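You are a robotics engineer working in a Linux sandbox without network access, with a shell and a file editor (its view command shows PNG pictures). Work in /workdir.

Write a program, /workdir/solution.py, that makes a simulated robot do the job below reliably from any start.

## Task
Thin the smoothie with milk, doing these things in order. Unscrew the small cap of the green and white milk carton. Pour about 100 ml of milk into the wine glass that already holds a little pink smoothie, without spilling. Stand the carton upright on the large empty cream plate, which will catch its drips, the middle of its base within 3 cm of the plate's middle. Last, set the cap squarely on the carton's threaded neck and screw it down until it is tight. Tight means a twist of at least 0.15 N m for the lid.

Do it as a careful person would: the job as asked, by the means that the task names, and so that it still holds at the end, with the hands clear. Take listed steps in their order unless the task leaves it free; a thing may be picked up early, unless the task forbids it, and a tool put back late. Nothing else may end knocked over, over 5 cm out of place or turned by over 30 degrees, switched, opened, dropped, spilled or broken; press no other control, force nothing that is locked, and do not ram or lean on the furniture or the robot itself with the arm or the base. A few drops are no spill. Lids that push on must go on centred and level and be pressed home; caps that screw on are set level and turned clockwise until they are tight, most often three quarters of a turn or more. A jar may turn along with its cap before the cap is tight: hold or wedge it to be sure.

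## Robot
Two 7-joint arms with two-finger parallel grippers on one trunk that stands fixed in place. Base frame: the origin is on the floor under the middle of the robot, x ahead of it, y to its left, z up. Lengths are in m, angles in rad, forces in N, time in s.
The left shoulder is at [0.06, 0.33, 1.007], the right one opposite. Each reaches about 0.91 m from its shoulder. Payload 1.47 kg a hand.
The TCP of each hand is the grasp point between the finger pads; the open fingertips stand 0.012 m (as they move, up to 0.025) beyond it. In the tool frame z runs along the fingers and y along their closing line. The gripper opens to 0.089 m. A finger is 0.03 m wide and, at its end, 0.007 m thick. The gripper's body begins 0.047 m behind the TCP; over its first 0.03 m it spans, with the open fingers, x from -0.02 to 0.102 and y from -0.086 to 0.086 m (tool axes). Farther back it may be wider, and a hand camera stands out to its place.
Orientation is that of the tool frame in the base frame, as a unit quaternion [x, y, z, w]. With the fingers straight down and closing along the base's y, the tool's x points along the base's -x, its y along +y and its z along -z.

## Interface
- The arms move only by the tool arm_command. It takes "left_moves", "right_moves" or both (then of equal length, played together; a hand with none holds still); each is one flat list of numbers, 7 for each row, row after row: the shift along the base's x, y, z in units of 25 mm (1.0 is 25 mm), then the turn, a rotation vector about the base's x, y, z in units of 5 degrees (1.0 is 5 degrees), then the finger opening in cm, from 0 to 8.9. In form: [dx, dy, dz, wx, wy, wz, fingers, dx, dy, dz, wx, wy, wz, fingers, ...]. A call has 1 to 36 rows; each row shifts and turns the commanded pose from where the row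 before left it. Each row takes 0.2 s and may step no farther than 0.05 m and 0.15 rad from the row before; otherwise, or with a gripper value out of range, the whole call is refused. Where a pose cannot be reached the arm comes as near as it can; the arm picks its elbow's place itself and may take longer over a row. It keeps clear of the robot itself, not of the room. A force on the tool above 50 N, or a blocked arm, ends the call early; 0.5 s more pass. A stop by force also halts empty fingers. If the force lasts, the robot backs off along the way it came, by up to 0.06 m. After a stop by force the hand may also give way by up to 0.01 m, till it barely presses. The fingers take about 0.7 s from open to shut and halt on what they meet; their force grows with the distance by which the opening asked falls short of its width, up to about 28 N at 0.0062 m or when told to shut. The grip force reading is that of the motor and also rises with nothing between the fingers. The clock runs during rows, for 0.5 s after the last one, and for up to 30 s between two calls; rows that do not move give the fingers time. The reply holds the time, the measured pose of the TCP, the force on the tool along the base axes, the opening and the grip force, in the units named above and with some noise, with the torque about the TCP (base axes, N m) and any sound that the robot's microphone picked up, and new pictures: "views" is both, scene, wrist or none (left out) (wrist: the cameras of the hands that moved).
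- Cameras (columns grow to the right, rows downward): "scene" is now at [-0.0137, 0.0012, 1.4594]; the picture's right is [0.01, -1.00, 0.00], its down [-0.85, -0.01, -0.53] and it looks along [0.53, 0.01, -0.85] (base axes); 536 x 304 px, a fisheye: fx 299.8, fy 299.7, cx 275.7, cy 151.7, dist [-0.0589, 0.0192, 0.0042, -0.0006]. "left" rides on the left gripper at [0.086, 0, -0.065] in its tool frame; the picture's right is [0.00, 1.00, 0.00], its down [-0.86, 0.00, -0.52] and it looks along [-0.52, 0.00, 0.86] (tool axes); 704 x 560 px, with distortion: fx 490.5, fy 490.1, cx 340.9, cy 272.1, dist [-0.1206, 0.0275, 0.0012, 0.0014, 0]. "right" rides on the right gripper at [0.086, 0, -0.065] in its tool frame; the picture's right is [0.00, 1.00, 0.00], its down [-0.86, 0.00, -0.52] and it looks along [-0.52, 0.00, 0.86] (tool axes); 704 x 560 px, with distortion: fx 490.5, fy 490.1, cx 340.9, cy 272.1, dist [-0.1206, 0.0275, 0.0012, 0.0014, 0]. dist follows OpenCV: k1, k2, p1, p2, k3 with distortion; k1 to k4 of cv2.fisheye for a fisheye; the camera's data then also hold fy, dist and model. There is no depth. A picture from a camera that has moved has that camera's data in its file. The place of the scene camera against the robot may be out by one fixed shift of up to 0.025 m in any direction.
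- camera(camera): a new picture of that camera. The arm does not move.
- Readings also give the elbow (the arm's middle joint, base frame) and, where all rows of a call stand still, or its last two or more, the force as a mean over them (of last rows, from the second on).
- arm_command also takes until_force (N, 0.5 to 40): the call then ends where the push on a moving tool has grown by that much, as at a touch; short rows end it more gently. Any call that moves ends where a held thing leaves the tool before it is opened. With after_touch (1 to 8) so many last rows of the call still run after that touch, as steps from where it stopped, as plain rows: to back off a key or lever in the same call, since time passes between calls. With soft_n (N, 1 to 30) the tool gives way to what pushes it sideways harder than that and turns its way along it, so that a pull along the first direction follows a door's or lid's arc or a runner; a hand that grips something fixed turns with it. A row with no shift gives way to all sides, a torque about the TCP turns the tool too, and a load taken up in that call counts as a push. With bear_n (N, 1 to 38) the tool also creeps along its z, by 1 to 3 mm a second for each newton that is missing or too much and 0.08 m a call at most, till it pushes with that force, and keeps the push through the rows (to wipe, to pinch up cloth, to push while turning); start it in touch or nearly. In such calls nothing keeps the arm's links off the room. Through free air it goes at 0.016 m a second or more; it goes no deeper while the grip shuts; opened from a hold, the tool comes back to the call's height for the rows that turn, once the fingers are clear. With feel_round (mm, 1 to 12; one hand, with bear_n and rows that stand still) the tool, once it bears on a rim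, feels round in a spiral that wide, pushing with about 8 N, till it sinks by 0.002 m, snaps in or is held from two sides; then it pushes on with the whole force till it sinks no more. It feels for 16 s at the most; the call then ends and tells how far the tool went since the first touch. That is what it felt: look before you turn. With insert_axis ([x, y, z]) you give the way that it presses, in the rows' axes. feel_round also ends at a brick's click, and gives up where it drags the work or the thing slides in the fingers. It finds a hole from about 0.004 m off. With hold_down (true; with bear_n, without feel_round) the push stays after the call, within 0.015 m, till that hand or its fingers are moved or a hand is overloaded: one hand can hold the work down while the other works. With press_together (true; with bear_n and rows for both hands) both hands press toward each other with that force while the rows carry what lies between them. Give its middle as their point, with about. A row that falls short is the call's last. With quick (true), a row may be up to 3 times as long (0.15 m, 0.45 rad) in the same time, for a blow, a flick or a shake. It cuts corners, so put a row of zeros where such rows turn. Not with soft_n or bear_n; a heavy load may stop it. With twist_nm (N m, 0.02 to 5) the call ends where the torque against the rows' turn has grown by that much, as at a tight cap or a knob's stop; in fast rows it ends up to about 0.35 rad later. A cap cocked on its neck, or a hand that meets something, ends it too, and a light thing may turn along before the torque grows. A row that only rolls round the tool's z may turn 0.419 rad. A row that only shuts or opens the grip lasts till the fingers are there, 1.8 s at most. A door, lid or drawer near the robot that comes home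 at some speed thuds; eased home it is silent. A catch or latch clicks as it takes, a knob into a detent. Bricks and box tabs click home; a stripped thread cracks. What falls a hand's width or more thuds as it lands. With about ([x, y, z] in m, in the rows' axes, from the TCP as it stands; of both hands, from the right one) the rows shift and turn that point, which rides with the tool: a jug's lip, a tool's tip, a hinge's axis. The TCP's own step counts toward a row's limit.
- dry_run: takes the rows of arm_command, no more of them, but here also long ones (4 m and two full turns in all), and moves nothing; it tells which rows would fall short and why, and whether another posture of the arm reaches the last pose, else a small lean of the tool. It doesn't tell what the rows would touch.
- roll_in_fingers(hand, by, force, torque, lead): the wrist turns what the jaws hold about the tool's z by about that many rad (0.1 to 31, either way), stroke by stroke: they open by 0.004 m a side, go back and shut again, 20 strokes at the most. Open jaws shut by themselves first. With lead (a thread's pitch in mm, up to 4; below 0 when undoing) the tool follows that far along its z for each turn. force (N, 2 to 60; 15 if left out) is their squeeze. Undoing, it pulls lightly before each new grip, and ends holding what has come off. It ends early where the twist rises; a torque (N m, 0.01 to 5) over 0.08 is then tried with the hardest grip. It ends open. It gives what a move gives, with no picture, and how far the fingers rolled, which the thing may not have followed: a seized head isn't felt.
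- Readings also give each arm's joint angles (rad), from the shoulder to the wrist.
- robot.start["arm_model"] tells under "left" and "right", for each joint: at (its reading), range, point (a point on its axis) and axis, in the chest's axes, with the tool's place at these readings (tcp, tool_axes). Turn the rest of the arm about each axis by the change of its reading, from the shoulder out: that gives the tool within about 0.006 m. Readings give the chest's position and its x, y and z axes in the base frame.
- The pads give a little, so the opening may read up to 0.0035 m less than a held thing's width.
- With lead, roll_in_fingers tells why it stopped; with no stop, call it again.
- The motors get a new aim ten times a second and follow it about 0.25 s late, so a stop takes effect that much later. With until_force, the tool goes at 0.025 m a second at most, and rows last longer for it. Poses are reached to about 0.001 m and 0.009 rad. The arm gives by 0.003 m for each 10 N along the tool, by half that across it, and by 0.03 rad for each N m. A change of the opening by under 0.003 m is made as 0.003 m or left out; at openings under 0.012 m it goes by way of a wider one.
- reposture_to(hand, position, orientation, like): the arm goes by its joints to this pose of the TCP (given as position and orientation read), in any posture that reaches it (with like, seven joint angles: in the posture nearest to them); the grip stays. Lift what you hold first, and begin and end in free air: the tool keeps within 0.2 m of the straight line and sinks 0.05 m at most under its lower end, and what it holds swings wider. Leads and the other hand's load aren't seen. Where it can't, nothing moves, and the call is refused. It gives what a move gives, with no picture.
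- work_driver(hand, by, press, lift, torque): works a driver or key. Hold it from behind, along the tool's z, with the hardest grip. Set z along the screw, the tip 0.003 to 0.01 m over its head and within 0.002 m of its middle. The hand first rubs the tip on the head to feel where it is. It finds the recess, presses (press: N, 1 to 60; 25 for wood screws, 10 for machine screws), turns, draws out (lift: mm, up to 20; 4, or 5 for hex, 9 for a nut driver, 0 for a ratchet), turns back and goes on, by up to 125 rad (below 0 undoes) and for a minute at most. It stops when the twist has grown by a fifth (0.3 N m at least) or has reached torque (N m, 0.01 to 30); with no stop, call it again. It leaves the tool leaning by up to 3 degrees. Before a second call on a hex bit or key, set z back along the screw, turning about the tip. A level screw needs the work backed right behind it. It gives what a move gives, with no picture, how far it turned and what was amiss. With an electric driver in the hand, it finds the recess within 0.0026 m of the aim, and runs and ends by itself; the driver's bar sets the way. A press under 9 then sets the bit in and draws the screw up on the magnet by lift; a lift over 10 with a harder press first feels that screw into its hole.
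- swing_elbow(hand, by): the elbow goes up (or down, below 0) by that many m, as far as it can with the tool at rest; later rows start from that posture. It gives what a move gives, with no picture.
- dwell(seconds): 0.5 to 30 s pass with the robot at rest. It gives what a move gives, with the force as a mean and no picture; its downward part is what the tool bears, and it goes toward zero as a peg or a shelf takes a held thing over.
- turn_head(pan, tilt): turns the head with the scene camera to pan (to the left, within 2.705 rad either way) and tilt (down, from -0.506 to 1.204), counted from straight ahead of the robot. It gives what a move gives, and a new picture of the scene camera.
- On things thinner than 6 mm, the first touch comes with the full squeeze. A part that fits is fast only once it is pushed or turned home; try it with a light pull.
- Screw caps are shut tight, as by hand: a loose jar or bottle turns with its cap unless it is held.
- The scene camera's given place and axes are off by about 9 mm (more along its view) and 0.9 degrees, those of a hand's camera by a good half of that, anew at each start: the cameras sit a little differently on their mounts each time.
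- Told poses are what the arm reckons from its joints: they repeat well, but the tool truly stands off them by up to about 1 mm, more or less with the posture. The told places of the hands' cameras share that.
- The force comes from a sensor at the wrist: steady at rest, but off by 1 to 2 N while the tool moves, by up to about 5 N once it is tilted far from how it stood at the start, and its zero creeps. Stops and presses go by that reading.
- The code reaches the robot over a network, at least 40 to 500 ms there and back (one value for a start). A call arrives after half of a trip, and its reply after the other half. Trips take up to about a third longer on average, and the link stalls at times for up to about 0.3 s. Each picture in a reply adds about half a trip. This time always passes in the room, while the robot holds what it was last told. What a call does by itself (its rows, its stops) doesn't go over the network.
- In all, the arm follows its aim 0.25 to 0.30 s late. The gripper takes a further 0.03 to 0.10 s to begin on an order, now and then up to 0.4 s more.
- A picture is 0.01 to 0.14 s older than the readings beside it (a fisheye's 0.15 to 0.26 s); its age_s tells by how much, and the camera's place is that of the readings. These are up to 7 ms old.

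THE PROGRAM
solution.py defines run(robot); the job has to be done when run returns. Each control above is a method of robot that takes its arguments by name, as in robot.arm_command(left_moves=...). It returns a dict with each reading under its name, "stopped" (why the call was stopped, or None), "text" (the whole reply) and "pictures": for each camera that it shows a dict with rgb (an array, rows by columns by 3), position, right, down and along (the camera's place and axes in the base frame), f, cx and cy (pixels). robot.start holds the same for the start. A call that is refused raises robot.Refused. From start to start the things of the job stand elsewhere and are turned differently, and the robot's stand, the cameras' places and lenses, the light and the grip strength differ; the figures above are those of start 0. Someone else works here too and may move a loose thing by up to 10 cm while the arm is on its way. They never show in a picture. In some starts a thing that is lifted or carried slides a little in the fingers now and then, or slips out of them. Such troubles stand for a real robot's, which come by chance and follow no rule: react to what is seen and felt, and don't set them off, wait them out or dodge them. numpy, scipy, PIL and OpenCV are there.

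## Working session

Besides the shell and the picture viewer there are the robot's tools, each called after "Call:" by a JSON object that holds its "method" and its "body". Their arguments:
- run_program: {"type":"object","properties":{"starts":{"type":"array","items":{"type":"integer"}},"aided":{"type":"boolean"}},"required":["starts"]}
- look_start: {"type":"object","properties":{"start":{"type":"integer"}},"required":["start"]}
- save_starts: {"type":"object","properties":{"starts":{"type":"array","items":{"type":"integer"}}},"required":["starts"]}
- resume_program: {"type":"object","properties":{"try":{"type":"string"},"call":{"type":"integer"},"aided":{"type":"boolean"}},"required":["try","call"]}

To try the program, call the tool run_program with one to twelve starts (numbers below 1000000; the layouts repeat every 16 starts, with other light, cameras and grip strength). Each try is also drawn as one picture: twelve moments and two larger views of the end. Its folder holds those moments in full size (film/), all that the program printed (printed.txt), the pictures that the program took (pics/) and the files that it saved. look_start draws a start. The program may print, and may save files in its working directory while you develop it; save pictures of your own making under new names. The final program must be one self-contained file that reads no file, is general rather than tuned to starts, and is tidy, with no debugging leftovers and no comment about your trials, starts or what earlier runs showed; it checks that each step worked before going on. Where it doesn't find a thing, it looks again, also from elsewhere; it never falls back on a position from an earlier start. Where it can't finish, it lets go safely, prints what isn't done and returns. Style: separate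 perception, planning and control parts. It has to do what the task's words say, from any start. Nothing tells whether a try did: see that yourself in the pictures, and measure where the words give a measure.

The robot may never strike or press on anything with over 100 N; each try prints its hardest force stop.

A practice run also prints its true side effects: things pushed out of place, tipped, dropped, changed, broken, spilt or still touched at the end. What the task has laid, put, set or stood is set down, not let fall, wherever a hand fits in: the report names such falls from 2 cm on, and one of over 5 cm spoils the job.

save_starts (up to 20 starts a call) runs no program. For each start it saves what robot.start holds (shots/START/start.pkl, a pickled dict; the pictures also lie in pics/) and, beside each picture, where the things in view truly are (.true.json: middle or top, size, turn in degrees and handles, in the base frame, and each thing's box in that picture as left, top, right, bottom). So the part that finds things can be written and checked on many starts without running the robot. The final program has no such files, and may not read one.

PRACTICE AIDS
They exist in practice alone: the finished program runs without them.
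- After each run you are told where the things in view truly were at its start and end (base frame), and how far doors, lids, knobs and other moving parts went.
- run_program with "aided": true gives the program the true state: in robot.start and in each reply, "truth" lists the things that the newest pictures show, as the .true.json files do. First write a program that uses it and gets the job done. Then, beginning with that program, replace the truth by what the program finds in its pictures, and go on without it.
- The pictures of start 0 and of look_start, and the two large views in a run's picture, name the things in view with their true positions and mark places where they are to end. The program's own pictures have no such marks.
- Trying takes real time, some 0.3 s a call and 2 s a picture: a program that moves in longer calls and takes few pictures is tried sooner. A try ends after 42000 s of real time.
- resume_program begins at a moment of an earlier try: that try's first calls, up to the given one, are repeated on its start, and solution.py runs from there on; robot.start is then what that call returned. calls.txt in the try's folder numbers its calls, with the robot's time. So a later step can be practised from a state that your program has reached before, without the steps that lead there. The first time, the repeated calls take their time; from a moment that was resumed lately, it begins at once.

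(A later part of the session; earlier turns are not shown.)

```bash
cd /workdir && cat src/20_view.py src/30_things.py
```

```text
# ---------------------------------------------------------------------------
# Perception: pictures and outlines
# ---------------------------------------------------------------------------


class Camera:
    """What has been learnt about a hand's camera: its colour cast and its seat on the mount."""

    def __init__(self):
        self.gains = None
        self.mount_error = np.zeros(6)      # shift and turn, in the camera's own axes

    def balance(self, rgb):
        """Sets the colour gains so that the wooden table top has its usual colour."""
        pixels = rgb[::4, ::4].reshape(-1, 3).astype(float) + 1
        wood = (pixels[:, 0] > 1.1 * pixels[:, 1]) & (pixels[:, 1] > 1.45 * pixels[:, 2])
        self.gains = WOOD / np.median(pixels[wood], axis=0) if wood.mean() > 0.1 else None


class View:
    """A picture from a hand's camera, and the way between its pixels and the base frame."""

    def __init__(self, picture, camera, tool_position, tool_axes, gap):
        if camera.gains is None:
            camera.balance(picture["rgb"])
        gains = np.ones(3) if camera.gains is None else camera.gains
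        self.rgb = cv2.GaussianBlur((picture["rgb"] * gains).astype(np.float32), (0, 0), 0.8)
        self.camera, self.tool_position, self.tool_axes, self.gap = camera, tool_position, tool_axes, gap
        self.told_origin = np.array(picture["position"], float)
        self.told_frame = Rotation.from_matrix(
            np.column_stack([picture["right"], picture["down"], picture["along"]])).as_matrix()
        self.focal = np.array([picture["f"], picture.get("fy", picture["f"])])
        self.centre = np.array([picture["cx"], picture["cy"]])
        self.dist = np.array(picture.get("dist", np.zeros(5)), float)
        self.size = np.array(self.rgb.shape[1::-1])
        self.images = {}

    def pose(self, mount_error=None):
        error = self.camera.mount_error if mount_error is None else mount_error
        return self.told_origin + self.told_frame @ error[:3], self.told_frame @ turn(error[3:])

    @property
    def origin(self):
        return self.pose()[0]

    def project(self, points, mount_error=None):
        origin, frame = self.pose(mount_error)
        p = (np.atleast_2d(points) - origin) @ frame
        x, y = np.clip(p[:, :2] / np.maximum(p[:, 2:], 1e-4), -3, 3).T
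        k1, k2, p1, p2, k3 = self.dist
        r2 = x * x + y * y
        radial = 1 + r2 * (k1 + r2 * (k2 + r2 * k3))
        bent = np.column_stack([x * radial + 2 * p1 * x * y + p2 * (r2 + 2 * x * x),
                                y * radial + p1 * (r2 + 2 * y * y) + 2 * p2 * x * y])
        return bent * self.focal + self.centre

    def on_plane(self, pixels, point, normal=UP):
        """Where the rays of these pixels meet a plane."""
        flat = ((np.atleast_2d(pixels) - self.centre) / self.focal).reshape(-1, 1, 2)
        flat = cv2.undistortPoints(flat, np.eye(3), self.dist)[:, 0]
        origin, frame = self.pose()
        rays = np.column_stack([flat, np.ones(len(flat))]) @ frame.T
        return origin + rays * ((point - origin) @ normal / (rays @ normal))[:, None]

    def image(self, name):
        """A colour measure or a mask of the whole picture."""
        if name not in self.images:
            made = self.unhidden() if name == "unhidden" else COLOURS[name](*cv2.split(self.rgb + 6))
            self.images[name] = made.astype(np.float32)
        return self.images[name]

    def unhidden(self):
        """The pixels that the hand's own fingers, and a cap between them, leave free."""
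        free = np.ones(self.rgb.shape[:2], np.uint8)
        inner, tip = self.gap / 2, finger_reach(self.gap)
        finger = np.vstack([lattice([-0.016, 0.016], [inner - 0.001, inner + 0.009], [tip + 0.003, -0.035]),
                            lattice([-0.016, 0.016], [inner + 0.022], [tip - 0.026, -0.035]),
                            lattice([0.016], [inner + 0.045], [-0.03])])
        parts = [finger, finger * [1, -1, 1]]
        for part in parts if inner > CAP_RADIUS + 0.003 else [np.vstack(parts)]:
            pixels = self.project(self.tool_position + part @ self.tool_axes.T)
            cv2.fillConvexPoly(free, cv2.convexHull(pixels.astype(np.int32)), 0)
        dark = cv2.dilate((self.rgb.max(axis=2) < 60).astype(np.uint8), np.ones((7, 7)))
        beside = cv2.erode(free, np.ones((61, 61))) == 0
        return (free > 0) & ~(beside & (dark > 0) & (self.image("green") == 0))

    def sample(self, name, pixels):
        """The named image at these pixels; 0 outside the picture."""
        values = ndimage.map_coordinates(self.image(name), pixels.reshape(-1, 2).T[::-1], order=1)
        return values.reshape(pixels.shape[:-1])

    def shows(self, name, points):
        """For each point, whether it has the named colour, and whether it is in sight at all."""
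        pixels = self.project(points)
        seen = self.sample("unhidden", pixels) > 0.9
        return self.sample(name, pixels) * seen, seen

    def share(self, name, points):
        """The share of the points in sight that have the named colour."""
        has, seen = self.shows(name, points)
        return has.sum() / max(seen.sum(), 1)


COLOURS = {
    # masks
    "green": lambda r, g, b: (g > 1.2 * r) & (g > 1.08 * b),
    "wood": lambda r, g, b: (r > 1.15 * g) & (r < 1.6 * g) & (g > 1.55 * b),
    "cream": lambda r, g, b: (r < 1.17 * g) & (g < 1.08 * r) & (g < 1.3 * b) & (b < g) & (g > 120),
    "pink": lambda r, g, b: np.clip(np.min([4 * (b / g - 0.85), 4 * (r / g - 1.05), 8 * (b / r - 0.55)], axis=0), 0, 1),
    # measures that drop at the outline of a thing
    "greenness": lambda r, g, b: g - r,
    "paleness": lambda r, g, b: b,
    "pinkness": lambda r, g, b: 300 * np.maximum(b / g, 0.92),
    "blueness": lambda r, g, b: 200 * np.clip(b * b / (r * g), 0.55, 1.1),
}


class Outline:
    """A level curve on a thing, across which a colour measure drops in the outward direction.

    A point counts while the cosine between its outward direction and its way to the camera
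    lies within the bounds of side; at other times the thing itself hides or blurs that edge.
    """

    def __init__(self, points, outward, measure, side=(-1.0, 1.0), least_step=4.0):
        self.points, self.outward, self.measure = points, outward, measure
        self.side, self.least_step = side, least_step

    @classmethod
    def circle(cls, middle, radius, measure, n=48, **options):
        return cls(middle + ring(radius, n), ring(1.0, n), measure, **options)

    def on_side(self, eye):
        toward = (eye - self.points) * [1, 1, 0]
        cosine = np.sum(self.outward * toward, axis=1) / np.linalg.norm(toward, axis=1)
        return (cosine >= self.side[0] - 1e-6) & (cosine <= self.side[1] + 1e-6)

    def across(self, view, mount_error=None):
        """The curve's pixels, and its outward normals in the picture."""
        pixels = view.project(self.points, mount_error)
        along = view.project(self.points + 1e-3 * np.cross(UP, self.outward), mount_error) - pixels
        return pixels, along[:, ::-1] * [-1, 1] / (np.linalg.norm(along, axis=1)[:, None] + 1e-9)

    def match(self, view, width, mount_error=None):
        """Looks for the edge across the curve, width pixels to either side.

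        Gives the indices of the points that found one, the edge's pixels, the curve's
        normals there, and the number of points that were in sight.
        """
        pixels, normals = self.across(view, mount_error)
        offsets = np.arange(-width - 2, width + 3, dtype=float)
        lines = pixels[:, None] + offsets[:, None] * normals[:, None]
        profile = view.sample(self.measure, lines)
        free = view.sample("unhidden", lines) > 0.99
        drop = (profile[:, :-2] - profile[:, 2:]) * (free[:, :-2] & free[:, 2:])
        nearness = np.exp(-0.5 * (offsets[2:-2] / (0.8 * width)) ** 2)
        best = np.argmax(drop[:, 1:-1] * nearness, axis=1) + 1
        before, peak, after = (drop[np.arange(len(best)), best + k] for k in (-1, 0, 1))
        shift = offsets[best + 1] + 0.5 * (before - after) / np.minimum(before - 2 * peak + after, -1e-6)
        in_sight = free[:, width + 2] & self.on_side(view.origin)
        found = np.flatnonzero(in_sight & (peak > self.least_step) & (peak >= np.maximum(before, after)))
        return found, pixels[found] + shift[found, None] * normals[found], normals[found], in_sight.sum()


def fit_outlines(views, model, guess, spread, slack, calibrate=False):
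    """Adjusts the numbers of model(numbers) -> outlines till these lie on edges in the views.

    spread tells how far each number may be from its guess, and slack how far the outlines may
    be from their edges at first. With calibrate, the seat of the views' camera is adjusted too.
    Gives the numbers, the share of each outline that lies on an edge, and the camera's seat.
    """
    n = len(guess)
    x = np.array(guess, float)
    if calibrate:
        x = np.r_[x, views[0].camera.mount_error]
        guess, spread = np.r_[guess, np.zeros(6)], np.r_[spread, MOUNT_SPREAD]

    def seat(x):
        return x[n:] if calibrate else None

    def misses(x):
        outlines = model(x[:n])
        return [np.sum((view.project(outlines[k].points[found], seat(x)) - edges) * normals, axis=1)
                for view, k, _, found, edges, normals, _ in matches]

    def cost(x):
        miss = np.concatenate([m / max(0.7, match[2] / 5) for m, match in zip(misses(x), matches)])
        return np.r_[0.5 * np.sign(miss) * np.sqrt(np.log1p(miss ** 2)), (x - guess) / spread]

    for part in (1.0, 0.6, 0.3, 0.1, 0.0):
        matches = []
        for view in views:
            width = max(3, round(part * slack * view.focal[0] / np.linalg.norm(x[:3] - view.origin)))
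            matches += [(view, k, width, *outline.match(view, width, seat(x)))
                        for k, outline in enumerate(model(x[:n]))]
        x = least_squares(cost, x, x_scale=spread, max_nfev=12).x
    hits, in_sight = np.zeros((2, len(model(x[:n]))))
    for (_, k, *_, count), miss in zip(matches, misses(x)):
        hits[k] += np.sum(np.abs(miss) < 1.8)
        in_sight[k] += count
    return x[:n], hits / np.maximum(in_sight, 16), x[n:]
# ---------------------------------------------------------------------------
# Perception: finding the things
# ---------------------------------------------------------------------------

Carton = namedtuple("Carton", "flange yaw")

CELL = 0.005
GRID_X, GRID_Y = np.arange(0.15, 1.05, CELL), np.arange(-0.65, 0.65, CELL)
STENCIL = lattice(CELL * np.arange(-28, 29), CELL * np.arange(-28, 29), [0]).reshape(57, 57, 3)


def band(inner, outer):
    radius = np.linalg.norm(STENCIL, axis=2)
    return (radius >= inner) & (radius <= outer)


class TopView:
    """One colour of several views, laid out on a level plane."""

    def __init__(self, views, name, z):
        self.cells = lattice(GRID_X, GRID_Y, [z])
        layers = np.array([view.shows(name, self.cells) for view in views], np.float32)
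        self.has, self.seen = layers.sum(axis=0).reshape(2, len(GRID_X), len(GRID_Y))

    def mean(self, stencil, unseen=0.0):
        """The colour's mean under the stencil, set on each cell in turn."""
        has, seen = (cv2.filter2D(layer, -1, stencil.astype(np.float32) / stencil.sum(),
                                  borderType=cv2.BORDER_CONSTANT) for layer in (self.has, self.seen))
        missing = np.maximum(0.5 - seen, 0)
        return (has + missing * unseen) / (seen + missing)

    def peaks(self, score, least):
        """The indices of the few cells where a score is highest, best first."""
        score, tops = score.ravel().copy(), []
        while score.max() > least and len(tops) < 3:
            tops.append(score.argmax())
            score[np.linalg.norm(self.cells - self.cells[tops[-1]], axis=1) < 0.05] = least
        return tops


def first_confirmed(candidates, views, fit):
    """The fits in single views of the first candidate that any view confirms."""
    for candidate in candidates:
        fits = [found for found in (fit([view], candidate) for view in views) if found is not None]
        if fits:
            return fits
    return []


def edge_pair(middle, heading, half, reach, n):
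    """The points and the outward directions of two straight edges that lie opposite."""
    outward = np.repeat([level_dir(heading), -level_dir(heading)], n, axis=0)
    along = np.tile(np.linspace(-reach, reach, n), 2)[:, None] * level_dir(heading + np.pi / 2)
    return middle + half * outward + along, outward


def carton_outlines(numbers):
    """The long and the short edges of the green top, and the flange. A grip narrows the top."""
    flange, yaw, width = numbers[:3], numbers[3], numbers[4]
    return [Outline(*edge_pair(flange - 0.0012 * UP, yaw + np.pi / 2, width / 2, 0.039, 20), "greenness"),
            Outline(*edge_pair(flange - 0.0025 * UP, yaw, CARTON_LENGTH / 2 + 0.001, 0.025, 16),
                    "greenness", side=(-1.0, 0.0)),
            Outline.circle(flange, FLANGE_RADIUS, "paleness", side=(-0.3, 1.0), least_step=8.0)]


def fit_carton(views, carton, slack=0.008, height_spread=0.004, calibrate=False):
    """The upright carton near the guess, or None. With calibrate the camera learns its seat."""
    numbers, shares, seat = fit_outlines(views, carton_outlines, [*carton.flange, carton.yaw, TOP_WIDTH],
                                         [0.01, 0.01, height_spread, 0.2, 0.0007], slack, calibrate)
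    if shares[0] < 0.6 or shares[2] < 0.5:
        return None
    if calibrate:
        views[0].camera.mount_error = seat
    return Carton(numbers[:3], numbers[3])


def find_carton(views, floor):
    """The carton that stands upright at this level: a green rectangle with a white ring in it."""
    green = TopView(views, "green", floor + CARTON_HEIGHT)
    yaws, scores = np.arange(0, np.pi, 10 * DEGREE), []
    for yaw in yaws:
        beyond = np.maximum(np.abs(STENCIL @ level_dir(yaw)) - CARTON_LENGTH / 2,
                            np.abs(STENCIL @ level_dir(yaw + np.pi / 2)) - CARTON_WIDTH / 2)
        scores.append(green.mean(beyond < 0) - green.mean((beyond > 0) & (beyond < 0.02), unseen=0.5))
    best = np.argmax(scores, axis=0).ravel()
    candidates = [Carton(green.cells[i], yaws[best[i]]) for i in green.peaks(np.max(scores, axis=0), 0.35)]
    fits = first_confirmed(candidates, views, lambda view, carton: fit_carton(view, carton, 0.012))
    return Carton(np.mean([fit.flange for fit in fits], axis=0), fits[0].yaw) if fits else None


def calibrate_on_carton(views, table):
    """Learns how a camera sits from its views of the carton from all sides; gives the carton."""
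    singles = [find_carton([view], table) for view in views]
    if None in singles:
        return None
    marks = np.vstack([ring(0.04, 4), np.zeros(3)])
    seen = [view.project(single.flange + marks) for view, single in zip(views, singles)]
    guess = np.r_[at_height(singles[0].flange, table + CARTON_HEIGHT), np.zeros(6)]
    spread = np.r_[0.02, 0.02, 0.004, MOUNT_SPREAD]

    def cost(x):
        return np.r_[np.ravel([view.project(x[:3] + marks, x[3:]) for view in views] - np.array(seen)) / 2,
                     (x - guess) / spread]

    x = least_squares(cost, guess, x_scale=spread).x
    camera = views[0].camera
    before, camera.mount_error = camera.mount_error, x[3:]
    carton = fit_carton(views, Carton(x[:3], singles[0].yaw), 0.003, calibrate=True)
    if carton is None:
        camera.mount_error = before
    return carton


def fit_plate(views, plate, least_share=0.6):
    """The middle of the plate's rim near the guess, or None."""
    numbers, shares, _ = fit_outlines(
        views, lambda x: [Outline.circle(x, PLATE_RADIUS, "paleness", n=90, least_step=12.0)],
        plate, [0.02, 0.02, 0.003], 0.015)
    inside = views[0].share("cream", numbers + ring(0.85 * PLATE_RADIUS))
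    return numbers if min(shares[0], inside) > least_share else None


def find_plate(views, table):
    """The large empty plate: a cream disc with bare wood round it."""
    cream, wood = (TopView(views, name, table + PLATE_RIM) for name in ("cream", "wood"))
    score = cream.mean(band(0, PLATE_RADIUS)) * wood.mean(band(PLATE_RADIUS, PLATE_RADIUS + 0.02))
    fits = first_confirmed(cream.cells[cream.peaks(score, 0.3)], views, fit_plate)
    return np.mean(fits, axis=0) if fits else None


def bowl_radius(height):
    return np.interp(height, BOWL_HEIGHTS, BOWL_RADII)


def bowl_volume(low, high):
    """What the glass holds between two heights above the table."""
    return float(np.pi * np.mean(bowl_radius(np.linspace(low, high, 30)) ** 2) * (high - low) * 1e6)


def fit_pool(views, pool, table):
    """The middle of the smoothie's surface near the guess, or None."""
    numbers, shares, _ = fit_outlines(
        views, lambda x: [Outline.circle(x, bowl_radius(x[2] - table), "pinkness", n=64, least_step=6.0)],
        pool, [0.02, 0.02, 0.004], 0.012)
    inner = numbers + np.vstack([ring(radius, 24) for radius in (0.008, 0.015, 0.022)])
    pink, seen = views[0].shows("pink", inner)
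    return numbers if shares[0] > 0.45 and seen.mean() > 0.6 and pink[seen].mean() > 0.6 else None


def find_pool(views, table, height=POOL_GUESS):
    """The smoothie in the wine glass: a small, evenly pink disc well above the table."""
    pink = TopView(views, "pink", table + height)
    score = pink.mean(band(0, 0.028)) - pink.mean(band(0.036, 0.052), unseen=0.5)
    fits = first_confirmed(pink.cells[pink.peaks(score, 0.3)], views,
                           lambda view, pool: fit_pool(view, pool, table))
    return np.mean(fits, axis=0) if fits else None


def read_level(view, pool, table):
    """The height of the surface in the glass, which has not sunk below the pool's; or None."""
    heights = pool[2] + np.arange(-0.004, 0.03, 0.00025)
    steps = []
    for z in heights:
        edge = Outline.circle(at_height(pool, z), bowl_radius(z - table), "blueness", n=96, side=(0.6, 1.0))
        pixels, normals = (part[edge.on_side(view.origin)] for part in edge.across(view))
        steps.append(np.median(view.sample("blueness", pixels - 1.5 * normals)
                               - view.sample("blueness", pixels + 1.5 * normals)))
    steps = ndimage.gaussian_filter1d(steps, 2)
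    return heights[steps.argmax()] if steps.max() > 6 else None


def bare_table(views, table, carton):
    """For each cell of the grid, how far it is from all but bare table and the carton."""
    wood = TopView(views, "wood", table)
    bare = wood.has > 0.5
    bare |= np.linalg.norm(wood.cells - at_height(carton.flange, table), axis=1).reshape(bare.shape) < 0.085
    bare = ~ndimage.binary_opening(~bare, np.ones((3, 3)))
    return ndimage.distance_transform_edt(np.pad(bare, 1))[1:-1, 1:-1] * CELL


def shows_cap(view):
    """Whether the picture shows the green cap between the hand's own fingertips."""
    patch = lattice([-0.004, 0.0, 0.004], [-0.006, 0.0, 0.006], [0.019, 0.022])
    return view.sample("green", view.project(view.tool_position + patch @ view.tool_axes.T)).mean() > 0.6


def cap_lift(view, carton):
    """How far the cap's lower rim stands above the flange, or None if it is not seen there."""
    carton = fit_carton([view], carton)
    if carton is None:
        return None
    numbers, shares, _ = fit_outlines(
        [view], lambda x: [Outline.circle(x, CAP_RADIUS, "greenness", n=72, side=(0.2, 1.0))],
        carton.flange + (CAP_CLEARANCE + 0.002) * UP, [0.0001, 0.0001, 0.004], 0.004)
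    return numbers[2] - carton.flange[2] if shares[0] > 0.6 else None


class Hold:
    """How the carton sits in the side grip; the print on its near face tells when it slides."""

    LONG_SLIDE = 0.05       # reckoned with when the print has slid out of sight

    def __init__(self, view, carton):
        self.view = view
        self.first_flange = view.tool_axes.T @ (carton.flange - view.tool_position)
        self.shift, self.pitch, self.lost = np.zeros(3), 0.0, False
        pixels, features = self.marks(view)
        forward = view.tool_axes[:, 2]
        face = view.on_plane(pixels, carton.flange - CARTON_LENGTH / 2 * forward, forward)
        face = (face - view.tool_position) @ view.tool_axes
        on_carton = np.abs(face[:, 1] - self.first_flange[1]) < CARTON_WIDTH / 2 - 0.002
        self.face, self.features = face[on_carton], features[on_carton]

    @staticmethod
    def marks(view):
        grey = cv2.normalize(view.rgb[..., 1], None, 0, 255, cv2.NORM_MINMAX).astype(np.uint8)
        points, features = cv2.SIFT_create(800, contrastThreshold=0.02).detectAndCompute(grey, None)
        if features is None:
            return np.zeros((0, 2)), np.zeros((0, 128), np.float32)
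        return np.array([point.pt for point in points]), features

    def slide_in(self, view):
        """The shift and the pitch since the grip was taken, or None if the print is not seen."""
        pixels, features = self.marks(view)
        if min(len(pixels), len(self.face)) < 12:
            return None
        matches = cv2.BFMatcher(crossCheck=True).match(self.features, features)
        face, pixels = self.face[[m.queryIdx for m in matches]], pixels[[m.trainIdx for m in matches]]

        def misses(x):
            moved = face @ turn([0, x[3], 0]).T + x[:3]
            return self.view.project(self.view.tool_position + moved @ self.view.tool_axes.T) - pixels

        starts = lattice(0.001 * np.arange(-30, 9), [0], 0.002 * np.arange(-6, 13))
        x = max((np.r_[start, 0] for start in starts), key=lambda x: np.sum(1 / (1 + misses(x) ** 2 @ [0.005, 0.005])))
        for softness in (15, 4):
            x = least_squares(lambda x: np.r_[misses(x).ravel(), x[3] / 0.02], x, x_scale=[0.001] * 3 + [0.02],
                              bounds=([-0.04, -0.01, -0.02, -0.3], [0.02, 0.01, 0.03, 0.3]),
                              loss="cauchy", f_scale=softness).x
        agreeing = pixels[np.linalg.norm(misses(x), axis=1) < 6]
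        self.count = len(np.unique(agreeing // 8, axis=0)), len(matches)
        return x if len(np.unique(agreeing // 8, axis=0)) >= 12 else None

    def follow(self, view):
        slide = self.slide_in(view)
        if slide is not None:
            self.shift, self.pitch = slide[:3], slide[3]
        elif not self.lost:
            self.shift = self.shift - [self.LONG_SLIDE, 0, 0]
        self.lost = slide is None

    @property
    def flange(self):
        """The flange's middle in the tool frame."""
        return turn([0, self.pitch, 0]) @ self.first_flange + self.shift

    @property
    def lip(self):
        """Where the milk leaves the neck when the hand is rolled to the left, in the tool frame."""
        return self.flange + [NECK_HEIGHT, -BORE_RADIUS, 0]

    @property
    def sound(self):
        """Whether the carton still sits about as it was gripped."""
        return not self.lost and np.linalg.norm(self.flange - SIDE_GRIP) < 0.016 and abs(self.pitch) < 7 * DEGREE
```

```bash
cd /workdir && cat src/40_plan.py src/50_control.py
```

```text
# ---------------------------------------------------------------------------
# Planning
# ---------------------------------------------------------------------------

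Pose = namedtuple("Pose", "position axes joints")

SIDE_POSTURE = np.array([-0.4, 0.9, 1.8, 2.6, -2.1, 2.2, 2.1])   # right arm, fingers level
SIDE_SLANT = 38 * DEGREE                     # the level hand points this far right of its arm's line
SIDE_GRIP = np.array([0.103, 0.0, 0.008])    # the flange in the tool frame, in the side grip
TOP_GRIP = -0.018                            # the TCP above the flange, in the top grip
CAP_GRIP = 0.0295                            # the TCP above the flange, with the cap screwed down
HOVER = 0.085                                # the TCP above the flange, for a close look
HANDY_SPOT = np.array([0.47, -0.11])         # where both arms work at their ease


class Trouble(Exception):
    """A step of the job did not work."""


def easiest(hand, options):
    """Of options (position, axes, cost) with the fingers downward, the one that suits the arm best."""
    arm, best, least = hand.arm, None, np.inf
    sense = np.sign(arm.axes[0, 2])
    for p, R, cost in sorted(options, key=lambda option: option[2]):
        if cost >= least:
            break
        twist = np.clip(wrap(heading_of(R[:, 0]) - arm.azimuth(p)), -2.6, 2.6)
        q = arm.solve(p, R, np.array([sense * arm.azimuth(p), 0.3, 0, 1.4, 0, 1.4, -sense * twist]))
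        if q is None or arm.margin(q) < 0.08 or q[3] < 0.6:
            continue
        cost += 4 * max(0, 0.45 - arm.margin(q)) + 2 * max(0, 0.9 - q[3]) + 0.1 * np.abs(q - hand.joints).max()
        if cost < least:
            best, least = Pose(p, R, q), cost
    if best is None:
        raise Trouble(f"the {hand.name} arm cannot reach where it has to go")
    return best


def down_pose(hand, p, headings):
    return easiest(hand, [(p, tool_down(heading), 0.0) for heading in headings])


def resting_pose(hand):
    """High up and to the arm's own side, out of the other arm's way."""
    p = hand.arm.shoulder + [0.26, 0.05 * np.sign(hand.arm.shoulder[1]), 0.24]
    return down_pose(hand, p, hand.arm.azimuth(p) + np.array([-2.0, 0.0, 2.0]))


def survey_pose(hand, ahead, lean):
    p = np.array([ahead, 0.55 * hand.arm.shoulder[1], hand.arm.shoulder[2] + 0.23])
    return easiest(hand, [(p, turn([0, -lean, 0]) @ tool_down(np.pi), 0.0)])


def viewpoint(hand, target, distance, elevation, bearing, leeway=30 * DEGREE):
    """A pose from which the camera sees the target in the part of its picture that is free."""
    options = []
    for aside, lower, roll in lattice([-1, -0.5, 0, 0.5, 1], [0, 1, 2], [-1, -0.5, 0, 0.5, 1]):
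        rise = elevation * (1 - 0.12 * lower)
        sight = -np.cos(rise) * level_dir(bearing + aside * leeway) - np.sin(rise) * UP
        y = turn(sight * roll * 50 * DEGREE) @ unit(np.cross(UP, sight))
        z = turn(y * (CAMERA_SLANT - 12 * DEGREE)) @ sight
        R = np.column_stack([np.cross(y, z), y, z])
        options.append((target - distance * sight - R @ CAMERA_PLACE, R,
                        0.4 * abs(aside) + 0.4 * lower + 0.4 * abs(roll)))
    return easiest(hand, options)


def calibration_poses(hand, flange):
    """Looks at the carton's top from three sides, and once with the hand leaning."""
    p, azimuth = flange + HOVER * UP, hand.arm.azimuth(flange)
    middle = tool_down(azimuth - 40 * DEGREE)
    for R in (tool_down(azimuth - 135 * DEGREE), turn(25 * DEGREE * middle[:, 1]) @ middle,
              tool_down(azimuth + 60 * DEGREE), middle):
        yield easiest(hand, [(p, R, 0.0)])


def side_heading(hand, place):
    return hand.arm.azimuth(place) - SIDE_SLANT


def side_pose(hand, p, heading):
    q = hand.arm.solve(p, tool_level(heading), SIDE_POSTURE)
    if q is None:
        raise Trouble("the right arm cannot reach the carton from the side")
    return Pose(p, tool_level(heading), q)


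def clearance_at(clearance, points):
    """The values of a map of the grid at these points."""
    cells = (np.atleast_2d(points)[:, :2] - [GRID_X[0], GRID_Y[0]]) / CELL
    return ndimage.map_coordinates(clearance, cells.T, order=0)


def work_spot(left, clearance, table, plate, pool):
    """A place on the bare table where both hands can work on the carton."""
    spots = lattice(HANDY_SPOT[0] + np.arange(-0.05, 0.08, 0.01), HANDY_SPOT[1] + np.arange(-0.12, 0.13, 0.01), [table])
    room = np.min([clearance_at(clearance, spots) - 0.07,
                   np.linalg.norm((spots - plate)[:, :2], axis=1) - PLATE_RADIUS - 0.075,
                   np.linalg.norm((spots - pool)[:, :2], axis=1) - 0.15,
                   0.63 - np.linalg.norm((spots - left.arm.shoulder)[:, :2], axis=1)], axis=0)
    best = np.argmin(np.linalg.norm(spots[:, :2] - HANDY_SPOT, axis=1) + 20 * np.maximum(-room, 0))
    if room[best] < -0.025:
        raise Trouble("there is no free place on the table to work on the carton")
    return spots[best]


def carrying_lift(clearance, start, goal, pool, low):
    """How high the carton's base has to go between two places: low, or above the glasses."""
    way = np.linspace(start, goal, 30)
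    open_way = way[np.minimum(*(np.linalg.norm((way - end)[:, :2], axis=1) for end in (start, goal))) > 0.11]
    glass = min(level_distance(point, pool) for point in way) - min(0.13, level_distance(start, pool) - 0.01,
                                                                    level_distance(goal, pool) - 0.01)
    blocked = len(open_way) > 0 and clearance_at(clearance, open_way).min() < 0.03
    return GLASS_RIM + 0.02 if glass < 0 or blocked else low


def pouring_heading(hand, clearance, pool):
    """The heading of the level hand at the glass: within reach, with bare table under the carton."""
    best, least = None, np.inf
    for slant in np.arange(32, 57, 4) * DEGREE:
        heading = hand.arm.azimuth(pool) - slant
        R = tool_level(heading, np.pi / 2)
        tcp = at_height(pool, pool[2] + 0.12) - R @ SIDE_GRIP
        q = hand.arm.solve(tcp, R, np.array([0.15, 1.1, 0.9, 1.4, -2.5, 1.2, 0.8]))
        if q is None or q[3] < 0.6:
            continue
        under = tcp + lattice([-0.09, -0.045, 0], [0], [-0.05, 0, 0.05]) @ R.T
        cost = (abs(slant - 48 * DEGREE) + 3 * max(0, 1.0 - q[3])
                + 10 * np.mean(np.maximum(0.04 - clearance_at(clearance, under), 0)))
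        if cost < least:
            best, least = heading, cost
    if best is None:
        raise Trouble("the glass stands too far away to pour into")
    return best


def capacity(tilt):
    """How much the open carton holds when it is tilted this far."""
    from_top = np.linspace(0, CARTON_HEIGHT - 0.002, 200)
    depth = np.clip(CARTON_WIDTH / 2 - BORE_RADIUS + from_top / np.tan(tilt), 0, CARTON_WIDTH)
    return CARTON_LENGTH * from_top[-1] * depth.mean() * 1e6


def brim_tilt(milk):
    """The tilt at which this much milk comes up to the lip."""
    tilts = np.arange(130, 40, -0.5) * DEGREE
    return float(np.interp(milk, [capacity(tilt) for tilt in tilts], tilts))


def lip_place(pool, table, heading, tilt):
    """Over the middle of the glass, as low as the carton's flank clears the rim."""
    above = 0.030 + 0.04 * max(0.0, 1 / np.tan(tilt))
    return at_height(pool, table + GLASS_RIM + above) - 0.008 * level_dir(heading + np.pi / 2)


def tilt_step(tilt, flow, missing):
    """How much farther to tilt for a thin stream that eases off toward the end."""
    wished = np.clip(missing / 5, 3.0, 8.0)
    per_degree = capacity(tilt) - capacity(tilt + DEGREE)
    return np.clip(0.3 + 0.2 * (wished - flow), 0, 1.3) * np.clip(28 / per_degree, 1, 2.5) * DEGREE


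def eased(rows):
    """Shares of a way that takes this many rows at full speed, with a gentle start and end."""
    n = 1
    while True:
        weights = np.minimum(1, np.minimum(np.arange(1, n + 1), np.arange(n, 0, -1)) / 3)
        if weights.sum() >= rows:
            return np.cumsum(weights) / weights.sum()
        n += 1
# ---------------------------------------------------------------------------
# Control: the hands
# ---------------------------------------------------------------------------


def floats(values):
    return [float(v) for v in values]


class Link:
    """The robot, and the newest readings that it has sent."""

    def __init__(self, robot):
        self.robot = robot
        self.readings = dict(robot.start)

    def call(self, control, **arguments):
        try:
            reply = getattr(self.robot, control)(**arguments)
        except self.robot.Refused as refusal:
            raise Trouble(f"the robot refused {control}: {refusal}") from None
        self.readings.update(reply)
        return reply


class Hand:
    """One arm with its gripper and its camera."""

    def __init__(self, link, name):
        start = link.readings
        self.link, self.name = link, name
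        self.arm = Kinematics(start["arm_model"][name], np.array(start["chest position"]), start["chest axes"])
        self.camera = Camera()
        self.asked_gap = OPEN

    def reading(self, what):
        return self.link.readings[f"{self.name}_{what}"]

    @property
    def position(self):
        return np.array(self.reading("position"))

    @property
    def axes(self):
        return Rotation.from_quat(self.reading("orientation")).as_matrix()

    @property
    def joints(self):
        return np.array(self.reading("joint angles"))

    @property
    def gap(self):
        return self.reading("finger_gap")

    @property
    def lift_force(self):
        return self.reading("ft_force")[2]

    def in_base(self, point):
        return self.position + self.axes @ point

    def view_in(self, reply):
        return View(reply["pictures"][self.name], self.camera, self.position, self.axes, self.gap)

    def look(self):
        return self.view_in(self.link.call("camera", camera=self.name))

    def rows(self, poses):
        rows, (p0, R0) = [], (self.position, self.axes)
        for p, R in poses:
            rows.append(floats([*(p - p0) / 0.025, *rotvec_of(R @ R0.T) / (5 * DEGREE), self.asked_gap * 100]))
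            p0, R0 = p, R
        return rows

    def play(self, poses, **options):
        """Runs through the poses, a row for each; gives why the rows were stopped, or None."""
        rows = self.rows(poses)
        for first in range(0, len(rows), 36):
            flat = [v for row in rows[first:first + 36] for v in row]
            reply = self.link.call("arm_command", **{f"{self.name}_moves": flat}, **options)
            if reply["stopped"]:
                return reply["stopped"]
        return None

    def can_reach(self, poses):
        flat = [v for row in self.rows(poses) for v in row]
        reply = self.link.call("dry_run", **{f"{self.name}_moves": flat})
        return not str(reply.get(f"{self.name} hand would fall short")).startswith("row")

    def expect(self, p, R, stopped, about=np.zeros(3)):
        off = np.linalg.norm(self.in_base(about) - p) > 0.008 or np.linalg.norm(rotvec_of(R @ self.axes.T)) > 0.05
        if stopped or off:
            raise Trouble(f"the {self.name} hand did not get to its place ({stopped or 'it fell short'})")

    def go(self, p, R=None, speed=0.2, spin=0.7, about=np.zeros(3), **options):
        """Takes a point of the tool (the TCP if none is given) straight to p."""
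        p0, R0 = self.in_base(about), self.axes
        R = R0 if R is None else R
        w = rotvec_of(R @ R0.T)
        angle = np.linalg.norm(w)
        length = np.linalg.norm(p - p0) + angle * np.linalg.norm(about)
        poses = [(p0 + s * (p - p0) - turn(s * w) @ R0 @ about, turn(s * w) @ R0)
                 for s in eased(max(length / speed, angle / spin) / ROW_TIME)]
        self.expect(p, R, self.play(poses, **options), about)

    def rise_to(self, z, **options):
        if self.position[2] < z - 0.002:
            self.go(at_height(self.position, z), **options)

    def travel(self, pose, speed=0.235):
        """Goes straight to a pose, turning the way round that the wrist's range allows."""
        p0, q0 = self.position, self.joints

        def axes_at(share):
            return self.arm.forward(q0 + share * (pose.joints - q0))[1]

        angle = 20 * max(np.linalg.norm(rotvec_of(axes_at(s + 0.05) @ axes_at(s).T)) for s in np.arange(0, 1, 0.05))
        shares = eased(max(np.linalg.norm(pose.position - p0) / (speed * ROW_TIME), angle / 0.14))
        stopped = self.play([(p0 + s * (pose.position - p0), axes_at(s)) for s in shares])
        self.expect(pose.position, pose.axes, stopped)

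    def repose(self, pose):
        """Goes to a pose by the joints, into another posture of the arm."""
        self.link.call("reposture_to", hand=self.name, position=floats(pose.position), like=floats(pose.joints),
                       orientation=floats(Rotation.from_matrix(pose.axes).as_quat()))
        self.expect(pose.position, pose.axes, None)

    def settle(self, p, R):
        """Takes out the last millimetre of a move."""
        for _ in range(2):
            if np.linalg.norm(self.position - p) > 0.0004 or np.linalg.norm(rotvec_of(R @ self.axes.T)) > 0.006:
                self.go(p, R)

    def touch_down(self, way, beyond=0.012):
        """Sinks till something bears the hand, slowly near the end of the expected way."""
        expected, R = self.position - way * UP, self.axes
        free_force, last_stop = self.lift_force, np.inf
        while self.position[2] > expected[2] - beyond + 0.002:
            z = self.position[2]
            slow_from = min(z, expected[2] + 0.006) if last_stop == np.inf else z
            heights = np.r_[np.arange(z, slow_from, -0.004)[1:], np.arange(slow_from, expected[2] - beyond, -0.001)]
            if not self.play([(at_height(expected, height), R) for height in heights], until_force=2.5):
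                break
            if self.lift_force - free_force > 1.5 or last_stop - self.position[2] < 0.0015:
                return
            last_stop = self.position[2]
        raise Trouble(f"the {self.name} hand felt nothing under it")

    def stay(self, rows=1, **options):
        return self.play([(self.position, self.axes)] * rows, **options)

    def set_fingers(self, gap):
        self.asked_gap = gap
        self.stay()

    def roll(self, **arguments):
        """Turns what the jaws hold; gives why that ended, and how far the fingers rolled."""
        reply = self.link.call("roll_in_fingers", hand=self.name, **arguments)
        return reply["stopped"] or "", reply.get("fingers rolled", 0.0)
```

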